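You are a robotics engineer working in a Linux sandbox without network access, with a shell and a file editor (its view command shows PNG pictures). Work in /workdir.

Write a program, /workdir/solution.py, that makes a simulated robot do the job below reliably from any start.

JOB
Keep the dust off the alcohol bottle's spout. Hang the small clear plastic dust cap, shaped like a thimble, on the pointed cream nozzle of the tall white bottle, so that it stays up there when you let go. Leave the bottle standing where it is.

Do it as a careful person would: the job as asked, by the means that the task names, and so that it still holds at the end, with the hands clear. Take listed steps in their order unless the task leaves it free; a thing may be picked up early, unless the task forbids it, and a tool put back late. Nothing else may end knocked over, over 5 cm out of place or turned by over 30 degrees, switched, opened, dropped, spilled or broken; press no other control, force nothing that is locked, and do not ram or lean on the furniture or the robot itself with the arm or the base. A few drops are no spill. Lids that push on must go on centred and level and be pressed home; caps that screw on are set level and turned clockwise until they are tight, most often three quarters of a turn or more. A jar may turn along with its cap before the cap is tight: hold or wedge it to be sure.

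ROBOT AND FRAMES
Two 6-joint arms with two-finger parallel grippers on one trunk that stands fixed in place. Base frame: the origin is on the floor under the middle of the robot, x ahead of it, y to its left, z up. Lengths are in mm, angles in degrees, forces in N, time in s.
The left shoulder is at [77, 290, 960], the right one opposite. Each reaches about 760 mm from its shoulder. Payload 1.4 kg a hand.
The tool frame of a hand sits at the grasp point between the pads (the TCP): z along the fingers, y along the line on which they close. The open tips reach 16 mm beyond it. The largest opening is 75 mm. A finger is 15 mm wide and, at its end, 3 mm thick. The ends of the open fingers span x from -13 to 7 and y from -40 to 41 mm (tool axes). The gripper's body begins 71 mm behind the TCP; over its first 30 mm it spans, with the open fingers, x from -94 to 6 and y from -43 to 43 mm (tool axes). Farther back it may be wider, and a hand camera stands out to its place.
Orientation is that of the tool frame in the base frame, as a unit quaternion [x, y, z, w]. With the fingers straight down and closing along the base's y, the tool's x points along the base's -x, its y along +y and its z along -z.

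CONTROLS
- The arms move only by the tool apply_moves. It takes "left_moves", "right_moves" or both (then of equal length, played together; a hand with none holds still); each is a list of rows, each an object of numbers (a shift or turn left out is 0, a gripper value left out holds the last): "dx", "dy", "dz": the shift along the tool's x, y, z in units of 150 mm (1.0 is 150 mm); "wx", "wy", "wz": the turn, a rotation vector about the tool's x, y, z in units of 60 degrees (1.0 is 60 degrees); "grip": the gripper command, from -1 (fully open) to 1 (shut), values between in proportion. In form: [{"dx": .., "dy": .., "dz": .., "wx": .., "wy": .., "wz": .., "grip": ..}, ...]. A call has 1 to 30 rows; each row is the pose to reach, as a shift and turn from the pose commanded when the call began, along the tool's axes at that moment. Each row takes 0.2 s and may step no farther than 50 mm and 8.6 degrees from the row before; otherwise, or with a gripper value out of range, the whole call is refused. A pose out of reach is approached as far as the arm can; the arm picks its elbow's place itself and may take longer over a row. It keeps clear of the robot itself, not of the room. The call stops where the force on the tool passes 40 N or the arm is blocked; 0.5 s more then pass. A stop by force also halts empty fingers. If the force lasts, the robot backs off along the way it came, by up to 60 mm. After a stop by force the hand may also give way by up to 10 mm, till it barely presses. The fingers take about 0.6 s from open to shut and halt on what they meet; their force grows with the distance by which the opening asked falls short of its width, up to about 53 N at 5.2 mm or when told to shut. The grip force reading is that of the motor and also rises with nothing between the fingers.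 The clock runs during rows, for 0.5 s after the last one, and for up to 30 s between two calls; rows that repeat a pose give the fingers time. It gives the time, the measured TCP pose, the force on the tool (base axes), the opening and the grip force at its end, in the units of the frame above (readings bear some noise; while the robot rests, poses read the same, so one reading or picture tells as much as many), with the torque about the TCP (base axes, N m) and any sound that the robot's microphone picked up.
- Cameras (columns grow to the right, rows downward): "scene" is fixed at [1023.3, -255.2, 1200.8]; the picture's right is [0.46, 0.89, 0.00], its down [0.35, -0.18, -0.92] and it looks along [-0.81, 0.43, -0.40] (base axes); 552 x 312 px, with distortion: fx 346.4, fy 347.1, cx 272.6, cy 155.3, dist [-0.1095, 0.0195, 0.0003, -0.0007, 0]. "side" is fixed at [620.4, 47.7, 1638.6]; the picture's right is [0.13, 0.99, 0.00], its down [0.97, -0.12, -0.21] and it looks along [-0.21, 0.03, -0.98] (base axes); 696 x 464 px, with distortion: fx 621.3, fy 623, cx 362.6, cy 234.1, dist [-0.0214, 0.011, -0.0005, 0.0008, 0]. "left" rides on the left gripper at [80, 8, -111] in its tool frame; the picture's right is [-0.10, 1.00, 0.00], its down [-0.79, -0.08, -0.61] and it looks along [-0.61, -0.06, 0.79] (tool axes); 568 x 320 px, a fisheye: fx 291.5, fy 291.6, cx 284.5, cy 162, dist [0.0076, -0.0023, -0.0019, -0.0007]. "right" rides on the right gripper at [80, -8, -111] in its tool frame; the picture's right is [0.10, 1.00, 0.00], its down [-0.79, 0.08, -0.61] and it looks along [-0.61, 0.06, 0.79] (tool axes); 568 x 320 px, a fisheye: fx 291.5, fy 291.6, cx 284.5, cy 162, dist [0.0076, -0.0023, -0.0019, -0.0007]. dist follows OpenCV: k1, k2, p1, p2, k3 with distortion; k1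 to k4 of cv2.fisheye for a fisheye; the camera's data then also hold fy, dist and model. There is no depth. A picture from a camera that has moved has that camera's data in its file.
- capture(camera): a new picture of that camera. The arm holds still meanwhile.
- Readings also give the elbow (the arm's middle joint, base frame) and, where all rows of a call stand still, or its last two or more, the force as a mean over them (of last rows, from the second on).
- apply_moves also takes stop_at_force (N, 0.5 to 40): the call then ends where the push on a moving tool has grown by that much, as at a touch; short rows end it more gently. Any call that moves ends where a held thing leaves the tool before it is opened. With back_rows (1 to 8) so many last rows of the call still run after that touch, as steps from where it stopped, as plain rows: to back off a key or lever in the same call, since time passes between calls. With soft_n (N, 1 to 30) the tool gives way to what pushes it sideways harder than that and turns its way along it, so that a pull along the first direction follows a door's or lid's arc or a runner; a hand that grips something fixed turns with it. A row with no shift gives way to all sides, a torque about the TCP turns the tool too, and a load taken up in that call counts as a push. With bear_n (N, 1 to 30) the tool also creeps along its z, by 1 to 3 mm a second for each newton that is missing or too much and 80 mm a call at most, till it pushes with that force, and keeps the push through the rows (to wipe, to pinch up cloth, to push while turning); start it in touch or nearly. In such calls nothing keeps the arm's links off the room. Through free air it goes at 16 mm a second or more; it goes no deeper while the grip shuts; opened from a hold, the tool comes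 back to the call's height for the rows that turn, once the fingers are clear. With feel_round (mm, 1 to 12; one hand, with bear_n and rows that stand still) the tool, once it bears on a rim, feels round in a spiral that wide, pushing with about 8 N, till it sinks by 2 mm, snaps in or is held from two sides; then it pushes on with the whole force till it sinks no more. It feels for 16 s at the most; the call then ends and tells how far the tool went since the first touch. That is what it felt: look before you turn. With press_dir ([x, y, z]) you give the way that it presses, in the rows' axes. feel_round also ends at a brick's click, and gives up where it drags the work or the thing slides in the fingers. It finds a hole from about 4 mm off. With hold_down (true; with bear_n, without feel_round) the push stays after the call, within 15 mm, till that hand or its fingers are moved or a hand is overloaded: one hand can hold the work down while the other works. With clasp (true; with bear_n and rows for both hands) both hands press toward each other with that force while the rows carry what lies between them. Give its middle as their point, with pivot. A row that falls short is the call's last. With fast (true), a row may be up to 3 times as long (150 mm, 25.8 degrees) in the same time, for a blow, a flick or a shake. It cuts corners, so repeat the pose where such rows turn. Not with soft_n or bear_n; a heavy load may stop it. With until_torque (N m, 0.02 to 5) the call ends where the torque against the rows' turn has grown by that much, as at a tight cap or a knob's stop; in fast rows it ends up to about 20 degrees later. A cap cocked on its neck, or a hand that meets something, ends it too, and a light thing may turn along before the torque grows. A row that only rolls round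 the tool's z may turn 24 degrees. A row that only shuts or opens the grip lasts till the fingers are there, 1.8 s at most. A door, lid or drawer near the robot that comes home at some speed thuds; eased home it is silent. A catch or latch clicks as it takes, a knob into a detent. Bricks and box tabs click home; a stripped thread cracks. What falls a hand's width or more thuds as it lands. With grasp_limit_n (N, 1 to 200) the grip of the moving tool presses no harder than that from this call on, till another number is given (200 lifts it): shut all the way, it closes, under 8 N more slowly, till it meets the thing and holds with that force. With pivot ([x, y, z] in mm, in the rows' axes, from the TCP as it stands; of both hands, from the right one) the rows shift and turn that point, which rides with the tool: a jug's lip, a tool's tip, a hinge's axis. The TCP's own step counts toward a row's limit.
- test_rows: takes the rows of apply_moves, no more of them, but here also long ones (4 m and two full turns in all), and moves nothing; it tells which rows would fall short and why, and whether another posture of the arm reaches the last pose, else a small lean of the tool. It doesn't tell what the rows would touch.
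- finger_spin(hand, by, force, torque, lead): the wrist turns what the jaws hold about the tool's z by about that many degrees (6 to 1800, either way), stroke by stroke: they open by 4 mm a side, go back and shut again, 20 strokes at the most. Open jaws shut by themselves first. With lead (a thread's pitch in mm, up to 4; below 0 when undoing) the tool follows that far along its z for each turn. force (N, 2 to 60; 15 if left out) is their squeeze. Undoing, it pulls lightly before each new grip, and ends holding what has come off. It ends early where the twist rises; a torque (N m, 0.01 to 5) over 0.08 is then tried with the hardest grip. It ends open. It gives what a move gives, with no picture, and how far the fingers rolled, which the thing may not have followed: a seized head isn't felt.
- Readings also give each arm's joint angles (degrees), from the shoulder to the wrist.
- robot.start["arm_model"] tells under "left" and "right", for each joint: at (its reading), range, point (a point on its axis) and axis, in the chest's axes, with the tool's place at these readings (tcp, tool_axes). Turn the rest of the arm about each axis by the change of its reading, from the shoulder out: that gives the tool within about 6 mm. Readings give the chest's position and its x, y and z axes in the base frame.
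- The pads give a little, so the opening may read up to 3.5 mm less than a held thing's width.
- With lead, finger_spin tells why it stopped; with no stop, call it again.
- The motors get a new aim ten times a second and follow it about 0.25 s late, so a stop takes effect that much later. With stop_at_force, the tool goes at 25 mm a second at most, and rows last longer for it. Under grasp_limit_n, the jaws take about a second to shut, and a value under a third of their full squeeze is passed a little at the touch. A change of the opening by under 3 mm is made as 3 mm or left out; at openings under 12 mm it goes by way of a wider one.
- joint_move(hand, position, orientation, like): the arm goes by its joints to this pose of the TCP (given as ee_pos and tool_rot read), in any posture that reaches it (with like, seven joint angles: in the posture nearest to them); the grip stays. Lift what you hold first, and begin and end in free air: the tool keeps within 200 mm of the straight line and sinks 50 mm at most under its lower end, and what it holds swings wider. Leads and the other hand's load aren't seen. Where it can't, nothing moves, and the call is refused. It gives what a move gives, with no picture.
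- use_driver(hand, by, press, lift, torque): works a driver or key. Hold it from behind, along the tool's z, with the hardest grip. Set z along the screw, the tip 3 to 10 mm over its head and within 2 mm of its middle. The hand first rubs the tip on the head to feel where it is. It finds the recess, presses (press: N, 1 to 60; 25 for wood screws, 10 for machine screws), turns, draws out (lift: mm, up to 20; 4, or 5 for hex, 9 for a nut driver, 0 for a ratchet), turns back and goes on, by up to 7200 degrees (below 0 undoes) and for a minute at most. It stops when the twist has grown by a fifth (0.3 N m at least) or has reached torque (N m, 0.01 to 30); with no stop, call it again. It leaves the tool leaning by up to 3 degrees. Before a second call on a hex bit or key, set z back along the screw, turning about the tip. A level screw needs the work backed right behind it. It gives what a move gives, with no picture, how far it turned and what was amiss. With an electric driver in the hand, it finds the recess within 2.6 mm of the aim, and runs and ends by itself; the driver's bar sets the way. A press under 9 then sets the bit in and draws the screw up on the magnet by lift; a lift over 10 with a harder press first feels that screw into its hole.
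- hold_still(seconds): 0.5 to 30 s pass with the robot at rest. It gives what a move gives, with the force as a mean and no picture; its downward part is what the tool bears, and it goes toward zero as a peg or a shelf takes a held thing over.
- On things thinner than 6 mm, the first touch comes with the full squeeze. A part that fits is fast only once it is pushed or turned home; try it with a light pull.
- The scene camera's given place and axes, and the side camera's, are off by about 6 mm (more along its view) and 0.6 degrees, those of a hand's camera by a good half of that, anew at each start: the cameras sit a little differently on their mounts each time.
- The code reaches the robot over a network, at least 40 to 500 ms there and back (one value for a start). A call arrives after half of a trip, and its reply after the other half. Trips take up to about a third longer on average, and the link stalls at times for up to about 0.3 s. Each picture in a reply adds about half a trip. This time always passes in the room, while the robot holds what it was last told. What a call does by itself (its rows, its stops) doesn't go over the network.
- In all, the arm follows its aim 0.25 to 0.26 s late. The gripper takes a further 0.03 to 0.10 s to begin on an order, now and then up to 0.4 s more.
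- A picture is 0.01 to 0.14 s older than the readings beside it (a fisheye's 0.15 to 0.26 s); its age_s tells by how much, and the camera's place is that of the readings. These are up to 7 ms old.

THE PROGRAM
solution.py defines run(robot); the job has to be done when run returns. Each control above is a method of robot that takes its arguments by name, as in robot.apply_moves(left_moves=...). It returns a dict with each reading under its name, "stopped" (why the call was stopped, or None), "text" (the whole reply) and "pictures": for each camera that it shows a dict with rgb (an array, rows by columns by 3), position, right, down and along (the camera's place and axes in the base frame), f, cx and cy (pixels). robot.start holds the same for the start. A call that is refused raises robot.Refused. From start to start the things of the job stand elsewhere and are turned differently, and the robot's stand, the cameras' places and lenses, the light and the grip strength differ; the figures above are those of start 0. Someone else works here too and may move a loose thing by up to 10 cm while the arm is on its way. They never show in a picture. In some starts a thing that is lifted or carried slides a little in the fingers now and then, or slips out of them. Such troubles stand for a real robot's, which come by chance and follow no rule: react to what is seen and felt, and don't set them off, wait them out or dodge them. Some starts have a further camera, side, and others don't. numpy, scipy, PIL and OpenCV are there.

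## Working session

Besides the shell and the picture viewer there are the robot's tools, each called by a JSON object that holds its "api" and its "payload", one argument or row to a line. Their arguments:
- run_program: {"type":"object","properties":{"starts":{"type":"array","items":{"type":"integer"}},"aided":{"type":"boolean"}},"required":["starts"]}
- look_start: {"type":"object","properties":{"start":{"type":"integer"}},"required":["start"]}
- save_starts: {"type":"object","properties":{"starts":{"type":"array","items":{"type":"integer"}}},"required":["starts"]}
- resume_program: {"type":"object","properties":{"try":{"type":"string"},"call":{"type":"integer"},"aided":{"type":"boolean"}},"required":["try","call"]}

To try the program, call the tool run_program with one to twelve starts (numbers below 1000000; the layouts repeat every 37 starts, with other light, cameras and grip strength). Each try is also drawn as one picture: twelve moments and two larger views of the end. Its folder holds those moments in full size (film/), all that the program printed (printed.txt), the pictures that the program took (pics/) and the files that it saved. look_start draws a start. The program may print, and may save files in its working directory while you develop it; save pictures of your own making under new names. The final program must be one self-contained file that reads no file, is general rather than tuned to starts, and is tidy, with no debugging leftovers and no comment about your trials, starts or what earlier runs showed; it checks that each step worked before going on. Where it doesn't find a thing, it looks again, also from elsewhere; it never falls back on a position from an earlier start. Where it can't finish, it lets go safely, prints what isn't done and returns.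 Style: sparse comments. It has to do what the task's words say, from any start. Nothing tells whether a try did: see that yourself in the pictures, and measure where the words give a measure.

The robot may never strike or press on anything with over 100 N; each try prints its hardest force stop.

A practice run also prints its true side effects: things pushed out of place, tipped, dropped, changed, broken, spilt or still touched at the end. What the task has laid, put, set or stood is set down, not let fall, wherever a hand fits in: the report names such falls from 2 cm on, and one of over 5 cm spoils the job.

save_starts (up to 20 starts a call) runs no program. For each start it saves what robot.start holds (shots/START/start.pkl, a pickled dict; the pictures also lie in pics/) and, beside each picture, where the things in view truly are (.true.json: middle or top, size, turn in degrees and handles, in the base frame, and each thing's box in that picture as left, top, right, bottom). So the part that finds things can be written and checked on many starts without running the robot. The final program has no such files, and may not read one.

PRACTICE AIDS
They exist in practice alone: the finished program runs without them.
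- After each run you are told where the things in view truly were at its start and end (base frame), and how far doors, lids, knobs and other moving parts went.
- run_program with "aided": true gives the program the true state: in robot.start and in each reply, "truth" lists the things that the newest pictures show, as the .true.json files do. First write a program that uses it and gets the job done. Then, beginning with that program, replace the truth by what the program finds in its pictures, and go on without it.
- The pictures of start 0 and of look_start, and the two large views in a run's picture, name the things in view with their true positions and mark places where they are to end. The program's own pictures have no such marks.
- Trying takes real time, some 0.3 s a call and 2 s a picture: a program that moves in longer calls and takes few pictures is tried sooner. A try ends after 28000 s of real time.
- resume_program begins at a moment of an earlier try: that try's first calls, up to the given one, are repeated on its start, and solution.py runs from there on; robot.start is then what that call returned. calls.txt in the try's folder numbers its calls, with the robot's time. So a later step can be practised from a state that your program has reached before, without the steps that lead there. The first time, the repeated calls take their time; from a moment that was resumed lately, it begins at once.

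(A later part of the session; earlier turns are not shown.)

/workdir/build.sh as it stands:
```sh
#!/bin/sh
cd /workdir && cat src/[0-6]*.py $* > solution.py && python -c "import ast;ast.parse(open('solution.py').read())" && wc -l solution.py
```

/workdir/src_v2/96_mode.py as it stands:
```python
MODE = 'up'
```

```bash
cd /workdir && cat src/95_moved.py src/96_mode.py src/90_dev.py && ./build.sh src/90_dev.py src/95_moved.py src/96_mode.py
```

```text
# ---- experiment: beliefs go stale, as if things had been moved; or the cap is stood mouth up
def moved_trial(robot):
    job = Job(robot); rng = np.random.default_rng(int(robot.start['left_ee_pos'][0] * 10) + int(robot.start['pictures']['scene']['rgb'].sum()))
    G = globals(); near = G['cap_near']
    if MODE == 'moved':
        while not job.cap: job.step()
        job.cap = job.cap._replace(origin=job.cap.origin + level(rng.uniform(100, 300)) * rng.uniform(60, 100)); say('FAKE cap', job.cap.origin)
        J = Job; face = Job.face_nozzle; watch = Job.watch_bottle
        def faked(s, *a):
            J.face_nozzle = face
            s.bench.bottle = s.bench.bottle + level(rng.uniform(60, 300)) * rng.uniform(30, 100); say('FAKE bottle', s.bench.bottle)
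            J.watch_bottle = lambda s: False
            try: return face(s, *a)
            finally: J.watch_bottle = watch
        Job.face_nozzle = faked
        job.cameras = ['scene']
    else:
        while not (job.held and job.held.axis[0] > 0.3): job.step()
        B, hand = job.bench, job.hand
        cells = FLOOR_PLAN[B.bare_width > 50]; best = (-9,)
        for k in range(4000):
            spot = cells[rng.integers(len(cells))]; R = attitude(rng.uniform(-100, 100), -34); p = spot + 13 * UP - R @ job.held.origin
            if ease(hand, p, R, B) > 0.3 and B.bare_around(p + R @ KNUCKLES) > 15:
                fake = resting(Pose(spot, -R @ job.held.axis, 0))
                m = max(plan_pick(h, job.hands, fake, B).merit for h in job.hands)
                if m > best[0]: best = m, p, R
                if m > 2.5: break
        say('BEST', best[:2])
        if best[0] > 2:
            job.set_down(Plan(1, hand, *best[1:])); job.cap = job.cap._replace(axis=-job.cap.axis)
            def flipped(*a):
                c = near(*a); return c and c._replace(axis=c.axis * np.sign(c.axis[0]))
            G['cap_near'] = flipped
            with suppress(Trouble):
                for _ in range(3):
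                    if not job.held: job.step()
                say('CAUGHT' if job.held.axis[0] > 0 else 'MISSED')
                if job.held.axis[0] > 0: job.held = job.held._replace(axis=-job.held.axis)
                job.step()
            G['cap_near'] = near; say('STOOD')
    G['Job'] = lambda robot: job
    run_plain(robot)
HOOK[0] = moved_trial
MODE = 'moved'


# ---- development wrapper
import pickle, traceback, time
np.set_printoptions(precision=1, suppress=True, linewidth=200)
LOG = []; OUT = None; STACK = []; TRUTH = {}; CLOCK = [0]
def say(*a): print('%5.0f' % CLOCK[0], '  ' * len(STACK), *a, file=OUT, flush=True)
def fmt(x):
    if isinstance(x, Pose): return f'Pose({x.origin} {x.axis.round(2).tolist()} {x.score:.2f})'
    if isinstance(x, Plan): return f'Plan({x.merit:.2f} {x.hand.side} {x.p} h{wrap(heading_of(x.R[:,1])-90):.0f} t{np.degrees(np.arctan2(-x.R[2,0],-x.R[2,2])):.0f})' if x.R is not None else 'noplan'
    if isinstance(x, (list, tuple)): return ' '.join(fmt(y) for y in x[:3])
    if isinstance(x, View): return 'view'
    return str(x)
def spy(owner, name, quiet=False):
    f = owner[name] if isinstance(owner, dict) else getattr(owner, name)
    def g(*a, **k):
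        if not quiet: say(name, fmt([x for x in a if isinstance(x, (Plan,))])); 
        STACK.append(name)
        try: r = f(*a, **k)
        except Trouble as e:
            if not getattr(e, 'told', 0): say('TROUBLE', e); e.told = 1
            raise
        finally: STACK.pop()
        if r is not None:
            say(name, '=', fmt(r))
            if LOG and name in ('track', 'see_held', 'see_nozzle', 'caps_in', 'face_nozzle', 'is_hung'):
                LOG[-1]['fits'].append((name, [tuple(x) for x in (r if isinstance(r, list) else [r] if isinstance(r, Pose) else [x for x in r if isinstance(x, Pose)] if isinstance(r, tuple) else [])]))
        return r
    owner.__setitem__(name, g) if isinstance(owner, dict) else setattr(owner, name, g)
for n in ('find_cap', 'inspect', 'pick', 'set_down', 'hang', 'is_hung', 'recover'): spy(Job, n)
_sh = Job.see_held
def see_held(s, v):
    _sh(s, v); h = s.hand; return Pose(h.p + h.R @ s.held.origin, h.R @ s.held.axis, s.held.score)
Job.see_held = see_held
_ct = cone_tint
def cone_tint(v, n):
    r = _ct(v, n); say('see_nozzle =', fmt(n), 'tint %.3f flank %.3f' % (r, flank_tint(v, n))); LOG[-1]['fits'].append(('see_nozzle', [tuple(n)])); return r
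for n in ('track', 'see_held', 'face_nozzle'): spy(Job, n, True)
for n in ('caps_in', 'bottle_in', 'cap_near', 'mount_error'): spy(globals(), n, True)
_cg = Job.check_grip
def check_grip(s):
    if STACK and STACK[-1] == 'pick': say('grip', s.hand.width, fmt(s.held))
    _cg(s)
Job.check_grip = check_grip
_lg = Job.let_go
def let_go(s, away):
    say('let_go at', s.hand.p, 'aim', s.hand.aim[0] - s.hand.sag); _lg(s, away)
Job.let_go = let_go
class Tap:
    def __init__(s, r): s.r = r; s.last = r.start
    def __getattr__(s, k): return getattr(s.r, k)
    def apply_moves(s, **k):
        r = s.r.apply_moves(**k); s.last = r; CLOCK[0] = r.get('time_s', 0)
        odd = [l for l in r['text'].split('\n') if any(w in l for w in ('short', 'sound', 'thud', 'left the', 'stopped', 'heard', 'click'))]
        if odd: say('!!', ' | '.join(odd)[:300])
        return r
    def capture(s, camera):
        r = s.r.capture(camera=camera); T = {t['name']: t for t in r.get('truth') or []}
        c, b = T.get('clear dust cap'), T.get('alcohol bottle cap')
        pose = {k: v for k, v in s.last.items() if k.startswith(camera + '_')}
        say(f'[{len(LOG)} {camera}]', pose.get(camera + '_ee_pos', ''), pose.get(camera + '_width', ''), *(['T cap', c and (c['centre'], c['tilt'], c['yaw']), 'bot', b and b['centre']] if T else []))
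        LOG.append(dict(cam=camera, pic=r['pictures'][camera], cap=c, bot=b, stack=list(STACK), pose=pose, fits=[], mount=None))
        return r
run_plain = run
HOOK = [None]
def run(robot):
    global OUT
    OUT = open('trace.txt', 'w')
    try: (HOOK[0] or run_plain)(Tap(robot))
    except Exception: traceback.print_exc(file=OUT); print('CRASH', traceback.format_exc()[-100:])
    pickle.dump(LOG, open('log.pkl', 'wb'))
1200 solution.py
```

{"api": "run_program", "payload": {
  "starts": [448485,83248,262353,105119,587814,455140],
  "aided": true
}}

```text
start 448485: the program ran to its end; ended at 142 s after 72 calls; force stops 0; side effects: none; picture: runs/032_start448485/film.png
truly, at the start (base frame, mm): clear dust cap middle [587.0, -70.0, 761.0], turned -90.0 degrees; alcohol bottle cap middle [536.0, 107.0, 868.0], turned 44.0 degrees; alcohol bottle middle [536.0, 107.0, 806.0], turned 44.0 degrees; stencil case middle [512.0, 200.0, 754.0], turned -90.0 degrees; grey screwdriver middle [529.0, 293.0, 761.0], turned 125.0 degrees; plastic pry pick middle [545.0, 200.0, 753.0], turned -90.0 degrees; flux syringe cap middle [529.0, 260.0, 762.0], turned 118.0 degrees; earpiece speaker middle [554.0, 248.0, 754.0], turned -89.0 degrees; flux syringe middle [562.0, 278.0, 762.0], turned 118.0 degrees
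truly, at the end (base frame, mm): clear dust cap middle [537.0, 107.0, 879.0], turned -162.0 degrees; alcohol bottle cap middle [536.0, 107.0, 868.0], turned 44.0 degrees; grey screwdriver middle [529.0, 293.0, 761.0], turned 125.0 degrees; toothbrush middle [525.0, 367.0, 758.0], turned 129.0 degrees; solder offcut middle [534.0, 404.0, 753.0], turned -90.0 degrees; flux syringe cap middle [529.0, 260.0, 762.0], turned 118.0 degrees; soldering iron middle [471.0, 555.0, 764.0], turned 180.0 degrees; used wick piece middle [551.0, 336.0, 753.0], turned -90.0 degrees; stencil case middle [512.0, 200.0, 754.0], turned -90.0 degrees; flux syringe middle [562.0, 278.0, 762.0], turned 118.0 degrees; phone main board middle [545.0, 512.0, 773.0], turned -64.0 degrees; earpiece speaker middle [554.0, 248.0, 754.0], turned -89.0 degrees; soldering iron cord middle [491.0, 445.0, 687.0]; plastic pry pick middle [545.0, 200.0, 753.0], turned -90.0 degrees; board holder middle [560.0, 523.0, 769.0], turned -64.0 degrees; crumpled tissue middle [600.0, 390.0, 760.0]
truly, parts that move: ring light thumbscrew turns from 0 (shut) to 360 (open) degrees: -0 at the start, -0 to -0 on the way, -0 at the end; zoom knob turns from 0 (shut) to 270 (open) degrees: 0 at the start, 0 to 0 on the way, 0 at the end; plate temperature dial turns from 0 (shut) to 270 (open) degrees: 0 at the start, 0 to 0 on the way, 0 at the end; preheating plate switch turns from 0 (shut) to 44 (open) degrees: -0 at the start, -0 to -0 on the way, -0 at the end; tweezers arm turns from 0 (shut) to 3 (open) degrees: -0 at the start, -0 to -0 on the way, -0 at the end
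Setback: the nozzle is not where it was.
The cap hangs on the nozzle.

start 83248: the program ran to its end; ended at 156 s after 73 calls; force stops 0; side effects: none; picture: runs/032_start83248/film.png
truly, at the start (base frame, mm): clear dust cap middle [587.0, -70.0, 761.0], turned -90.0 degrees; alcohol bottle cap middle [551.0, 107.0, 868.0], turned -20.0 degrees; alcohol bottle middle [551.0, 107.0, 806.0], turned -20.0 degrees; stencil case middle [512.0, 200.0, 754.0], turned -90.0 degrees; grey screwdriver middle [529.0, 293.0, 761.0], turned 125.0 degrees; flux syringe cap middle [529.0, 260.0, 762.0], turned 118.0 degrees; plastic pry pick middle [545.0, 200.0, 753.0], turned -90.0 degrees; earpiece speaker middle [554.0, 248.0, 754.0], turned -89.0 degrees; flux syringe middle [562.0, 278.0, 762.0], turned 118.0 degrees; toothbrush middle [525.0, 367.0, 758.0], turned 129.0 degrees; used wick piece middle [551.0, 336.0, 753.0], turned -90.0 degrees; phone battery middle [617.0, 220.0, 760.0], turned -91.0 degrees; opened phone middle [629.0, 218.0, 757.0], turned -91.0 degrees; flex cable middle [633.0, 289.0, 755.0], turned -90.0 degrees; steel spatula middle [608.0, 357.0, 755.0], turned 128.0 degrees; charging board middle [627.0, 314.0, 754.0], turned -90.0 degrees
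truly, at the end (base frame, mm): clear dust cap middle [551.0, 107.0, 879.0], turned -160.0 degrees; alcohol bottle cap middle [551.0, 107.0, 868.0], turned -20.0 degrees; grey screwdriver middle [529.0, 293.0, 761.0], turned 125.0 degrees; toothbrush middle [525.0, 367.0, 758.0], turned 129.0 degrees; solder offcut middle [534.0, 404.0, 753.0], turned -90.0 degrees; soldering iron middle [471.0, 555.0, 764.0], turned 180.0 degrees; flux syringe cap middle [529.0, 260.0, 762.0], turned 118.0 degrees; used wick piece middle [551.0, 336.0, 753.0], turned -90.0 degrees; stencil case middle [512.0, 200.0, 754.0], turned -90.0 degrees; flux syringe middle [562.0, 278.0, 762.0], turned 118.0 degrees; ring light thumbscrew middle [539.0, 657.0, 971.0], turned to -0.0 degrees (shut 0.0, open 360.0); phone main board middle [545.0, 512.0, 773.0], turned -64.0 degrees; zoom knob middle [522.0, 677.0, 997.0], turned to 0.0 degrees (shut 0.0, open 270.0); earpiece speaker middle [554.0, 248.0, 754.0], turned -89.0 degrees; board holder middle [560.0, 523.0, 769.0], turned -64.0 degrees; soldering iron cord middle [491.0, 445.0, 687.0]
truly, parts that move: ring light thumbscrew turns from 0 (shut) to 360 (open) degrees: -0 at the start, -0 to -0 on the way, -0 at the end; zoom knob turns from 0 (shut) to 270 (open) degrees: 0 at the start, 0 to 0 on the way, 0 at the end; plate temperature dial turns from 0 (shut) to 270 (open) degrees: 0 at the start, 0 to 0 on the way, 0 at the end; preheating plate switch turns from 0 (shut) to 44 (open) degrees: -0 at the start, -0 to -0 on the way, -0 at the end
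Setback: the nozzle is not where it was.
The cap hangs on the nozzle.

start 262353: the program ran to its end; ended at 157 s after 65 calls; force stops 0; side effects: none; picture: runs/032_start262353/film.png
truly, at the start (base frame, mm): clear dust cap middle [587.0, -120.0, 761.0], turned -90.0 degrees; alcohol bottle cap middle [650.0, 55.0, 868.0], turned 14.0 degrees; stencil case middle [512.0, 150.0, 754.0], turned -90.0 degrees; grey screwdriver middle [529.0, 243.0, 761.0], turned 125.0 degrees; flux syringe cap middle [529.0, 210.0, 762.0], turned 118.0 degrees; plastic pry pick middle [545.0, 150.0, 753.0], turned -90.0 degrees; earpiece speaker middle [554.0, 198.0, 754.0], turned -89.0 degrees; flux syringe middle [562.0, 228.0, 762.0], turned 118.0 degrees; toothbrush middle [525.0, 317.0, 758.0], turned 129.0 degrees; used wick piece middle [551.0, 286.0, 753.0], turned -90.0 degrees
truly, at the end (base frame, mm): clear dust cap middle [650.0, 55.0, 879.0], turned -164.0 degrees; alcohol bottle cap middle [650.0, 55.0, 868.0], turned 14.0 degrees; soldering iron middle [471.0, 505.0, 764.0], turned 180.0 degrees; zoom knob middle [522.0, 627.0, 997.0], turned to 0.0 degrees (shut 0.0, open 270.0); toothbrush middle [525.0, 317.0, 758.0], turned 129.0 degrees; grey screwdriver middle [529.0, 243.0, 761.0], turned 125.0 degrees; phone main board middle [545.0, 462.0, 773.0], turned -64.0 degrees; used wick piece middle [551.0, 286.0, 753.0], turned -90.0 degrees; board holder middle [560.0, 473.0, 769.0], turned -64.0 degrees; microscope head middle [562.0, 650.0, 1048.0], slid to -0.0 (shut -20.0, open 20.0); flux syringe cap middle [529.0, 210.0, 762.0], turned 118.0 degrees; solder wick spool middle [511.0, 555.0, 764.0], turned -90.0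 degrees; soldering iron cord middle [491.0, 395.0, 687.0]; flux syringe middle [562.0, 228.0, 762.0], turned 118.0 degrees; crumpled tissue middle [600.0, 340.0, 760.0]; stencil case middle [512.0, 150.0, 754.0], turned -90.0 degrees
truly, parts that move: ring light thumbscrew turns from 0 (shut) to 360 (open) degrees: -0 at the start, -0 to -0 on the way, -0 at the end; zoom knob turns from 0 (shut) to 270 (open) degrees: 0 at the start, 0 to 0 on the way, 0 at the end; microscope head slides from -20 (shut) to 20 (open) mm: -0 at the start, -0 to -0 on the way, -0 at the end; plate temperature dial turns from 0 (shut) to 270 (open) degrees: 0 at the start, 0 to 0 on the way, 0 at the end; preheating plate switch turns from 0 (shut) to 44 (open) degrees: -0 at the start, -0 to -0 on the way, -0 at the end; tweezers arm turns from 0 (shut) to 3 (open) degrees: -0 at the start, -0 to -0 on the way, -0 at the end
The cap hangs on the nozzle.

start 105119: the program ran to its end; ended at 142 s after 62 calls; force stops 0; side effects: none; picture: runs/032_start105119/film.png
truly, at the start (base frame, mm): clear dust cap middle [537.0, -70.0, 761.0], turned -90.0 degrees; alcohol bottle cap middle [488.0, 41.0, 868.0], turned 16.0 degrees; alcohol bottle middle [488.0, 41.0, 806.0], turned 16.0 degrees; stencil case middle [462.0, 200.0, 754.0], turned -90.0 degrees; plastic pry pick middle [495.0, 200.0, 753.0], turned -90.0 degrees; grey screwdriver middle [479.0, 293.0, 761.0], turned 125.0 degrees; flux syringe cap middle [479.0, 260.0, 762.0], turned 118.0 degrees; earpiece speaker middle [504.0, 248.0, 754.0], turned -89.0 degrees; flux syringe middle [512.0, 278.0, 762.0], turned 118.0 degrees; phone battery middle [567.0, 220.0, 760.0], turned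 -91.0 degrees; used wick piece middle [501.0, 336.0, 753.0], turned -90.0 degrees; toothbrush middle [475.0, 367.0, 758.0], turned 129.0 degrees; opened phone middle [579.0, 218.0, 757.0], turned -91.0 degrees; steel dipping dish middle [655.0, -60.0, 764.0], turned -90.0 degrees; scrap tin middle [655.0, -260.0, 768.0], turned -90.0 degrees
truly, at the end (base frame, mm): clear dust cap middle [489.0, 41.0, 879.0], turned 173.0 degrees; alcohol bottle cap middle [488.0, 41.0, 868.0], turned 16.0 degrees; toothbrush middle [475.0, 367.0, 758.0], turned 129.0 degrees; grey screwdriver middle [479.0, 293.0, 761.0], turned 125.0 degrees; flux syringe cap middle [479.0, 260.0, 762.0], turned 118.0 degrees; used wick piece middle [501.0, 336.0, 753.0], turned -90.0 degrees; soldering iron middle [421.0, 555.0, 764.0], turned 180.0 degrees; flux syringe middle [512.0, 278.0, 762.0], turned 118.0 degrees; ring light thumbscrew middle [489.0, 657.0, 971.0], turned to -0.0 degrees (shut 0.0, open 360.0); stencil case middle [462.0, 200.0, 754.0], turned -90.0 degrees; phone main board middle [495.0, 512.0, 773.0], turned -64.0 degrees; zoom knob middle [472.0, 677.0, 997.0], turned to 0.0 degrees (shut 0.0, open 270.0); earpiece speaker middle [504.0, 248.0, 754.0], turned -89.0 degrees; crumpled tissue middle [550.0, 390.0, 760.0]; board holder middle [510.0, 523.0, 769.0], turned -64.0 degrees; steel spatula middle [558.0, 357.0, 755.0], turned 128.0 degrees
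truly, parts that move: ring light thumbscrew turns from 0 (shut) to 360 (open) degrees: -0 at the start, -0 to -0 on the way, -0 at the end; zoom knob turns from 0 (shut) to 270 (open) degrees: 0 at the start, 0 to 0 on the way, 0 at the end; plate temperature dial turns from 0 (shut) to 270 (open) degrees: 0 at the start, 0 to 0 on the way, 0 at the end; preheating plate switch turns from 0 (shut) to 44 (open) degrees: -0 at the start, -0 to -0 on the way, -0 at the end; tweezers arm turns from 0 (shut) to 3 (open) degrees: -0 at the start, -0 to -0 on the way, -0 at the end
The cap hangs on the nozzle.

start 587814: the program ran to its end; ended at 142 s after 64 calls; force stops 0; side effects: none; picture: runs/032_start587814/film.png
truly, at the start (base frame, mm): clear dust cap middle [587.0, -20.0, 761.0], turned -90.0 degrees; alcohol bottle cap middle [579.0, 92.0, 868.0], turned 56.0 degrees; alcohol bottle middle [579.0, 92.0, 806.0], turned 56.0 degrees; stencil case middle [512.0, 250.0, 754.0], turned -90.0 degrees; plastic pry pick middle [545.0, 250.0, 753.0], turned -90.0 degrees; flux syringe cap middle [529.0, 310.0, 762.0], turned 118.0 degrees; grey screwdriver middle [529.0, 343.0, 761.0], turned 125.0 degrees; earpiece speaker middle [554.0, 298.0, 754.0], turned -89.0 degrees; flux syringe middle [562.0, 328.0, 762.0], turned 118.0 degrees; phone battery middle [617.0, 270.0, 760.0], turned -91.0 degrees; opened phone middle [629.0, 268.0, 757.0], turned -91.0 degrees; used wick piece middle [551.0, 386.0, 753.0], turned -90.0 degrees; toothbrush middle [525.0, 417.0, 758.0], turned 129.0 degrees
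truly, at the end (base frame, mm): clear dust cap middle [579.0, 92.0, 879.0], turned -159.0 degrees; alcohol bottle cap middle [579.0, 92.0, 868.0], turned 56.0 degrees; grey screwdriver middle [529.0, 343.0, 761.0], turned 125.0 degrees; toothbrush middle [525.0, 417.0, 758.0], turned 129.0 degrees; flux syringe cap middle [529.0, 310.0, 762.0], turned 118.0 degrees; stencil case middle [512.0, 250.0, 754.0], turned -90.0 degrees; used wick piece middle [551.0, 386.0, 753.0], turned -90.0 degrees; flux syringe middle [562.0, 328.0, 762.0], turned 118.0 degrees; earpiece speaker middle [554.0, 298.0, 754.0], turned -89.0 degrees; plastic pry pick middle [545.0, 250.0, 753.0], turned -90.0 degrees; soldering iron middle [471.0, 605.0, 764.0], turned 180.0 degrees; crumpled tissue middle [600.0, 440.0, 760.0]; phone main board middle [545.0, 562.0, 773.0], turned -64.0 degrees; steel spatula middle [608.0, 407.0, 755.0], turned 128.0 degrees; soldering iron cord middle [491.0, 495.0, 687.0]; board holder middle [560.0, 573.0, 769.0], turned -64.0 degrees
truly, parts that move: plate temperature dial turns from 0 (shut) to 270 (open) degrees: 0 at the start, 0 to 0 on the way, 0 at the end; preheating plate switch turns from 0 (shut) to 44 (open) degrees: -0 at the start, -0 to -0 on the way, -0 at the end; tweezers arm turns from 0 (shut) to 3 (open) degrees: -0 at the start, -0 to -0 on the way, -0 at the end
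The cap hangs on the nozzle.

start 455140: the program ran to its end; ended at 166 s after 72 calls; force stops 0; side effects: none; picture: runs/032_start455140/film.png
truly, at the start (base frame, mm): clear dust cap middle [587.0, -120.0, 761.0], turned -90.0 degrees; alcohol bottle cap middle [516.0, 37.0, 868.0], turned -50.0 degrees; alcohol bottle middle [516.0, 37.0, 806.0], turned -50.0 degrees; stencil case middle [512.0, 150.0, 754.0], turned -90.0 degrees; grey screwdriver middle [529.0, 243.0, 761.0], turned 125.0 degrees; flux syringe cap middle [529.0, 210.0, 762.0], turned 118.0 degrees; plastic pry pick middle [545.0, 150.0, 753.0], turned -90.0 degrees; earpiece speaker middle [554.0, 198.0, 754.0], turned -89.0 degrees; flux syringe middle [562.0, 228.0, 762.0], turned 118.0 degrees; toothbrush middle [525.0, 317.0, 758.0], turned 129.0 degrees; used wick piece middle [551.0, 286.0, 753.0], turned -90.0 degrees; phone battery middle [617.0, 170.0, 760.0], turned -91.0 degrees; opened phone middle [629.0, 168.0, 757.0], turned -91.0 degrees; steel spatula middle [608.0, 307.0, 755.0], turned 128.0 degrees; flex cable middle [633.0, 239.0, 755.0], turned -90.0 degrees; charging board middle [627.0, 264.0, 754.0], turned -90.0 degrees
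truly, at the end (base frame, mm): clear dust cap middle [517.0, 37.0, 879.0], turned -164.0 degrees; alcohol bottle cap middle [516.0, 37.0, 868.0], turned -50.0 degrees; soldering iron middle [471.0, 505.0, 764.0], turned 180.0 degrees; ring light thumbscrew middle [539.0, 607.0, 971.0], turned to -0.0 degrees (shut 0.0, open 360.0); zoom knob middle [522.0, 627.0, 997.0], turned to 0.0 degrees (shut 0.0, open 270.0); toothbrush middle [525.0, 317.0, 758.0], turned 129.0 degrees; grey screwdriver middle [529.0, 243.0, 761.0], turned 125.0 degrees; phone main board middle [545.0, 462.0, 773.0], turned -64.0 degrees; used wick piece middle [551.0, 286.0, 753.0], turned -90.0 degrees; board holder middle [560.0, 473.0, 769.0], turned -64.0 degrees; flux syringe cap middle [529.0, 210.0, 762.0], turned 118.0 degrees; microscope head middle [562.0, 650.0, 1048.0], slid to -0.0 (shut -20.0, open 20.0); solder wick spool middle [511.0, 555.0, 764.0], turned -90.0 degrees; holder jaw middle [572.0, 479.0, 771.0], slid to -0.1 (shut -3.0, open 8.0); soldering iron cord middle [491.0, 395.0, 687.0]; flux syringe middle [562.0, 228.0, 762.0], turned 118.0 degrees
truly, parts that move: ring light thumbscrew turns from 0 (shut) to 360 (open) degrees: -0 at the start, -0 to -0 on the way, -0 at the end; zoom knob turns from 0 (shut) to 270 (open) degrees: 0 at the start, 0 to 0 on the way, 0 at the end; microscope head slides from -20 (shut) to 20 (open) mm: -0 at the start, -0 to -0 on the way, -0 at the end; holder jaw slides from -3 (shut) to 8 (open) mm: -0.1 at the start, -0.1 to -0.1 on the way, -0.1 at the end; plate temperature dial turns from 0 (shut) to 270 (open) degrees: 0 at the start, 0 to 0 on the way, 0 at the end; preheating plate switch turns from 0 (shut) to 44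 (open) degrees: -0 at the start, -0 to -0 on the way, -0 at the end
The cap hangs on the nozzle.
```

```bash
cd /workdir && ./build.sh && cmp solution.py runs/031_start71981/solution.py && echo identical && grep -nE "open\(|pickle|truth|imwrite|say\(|TODO|start [0-9]" solution.py; python3 -m pyflakes solution.py 2>&1 | head
```

```text
1083 solution.py
identical
python3.13: No module named pyflakes
```

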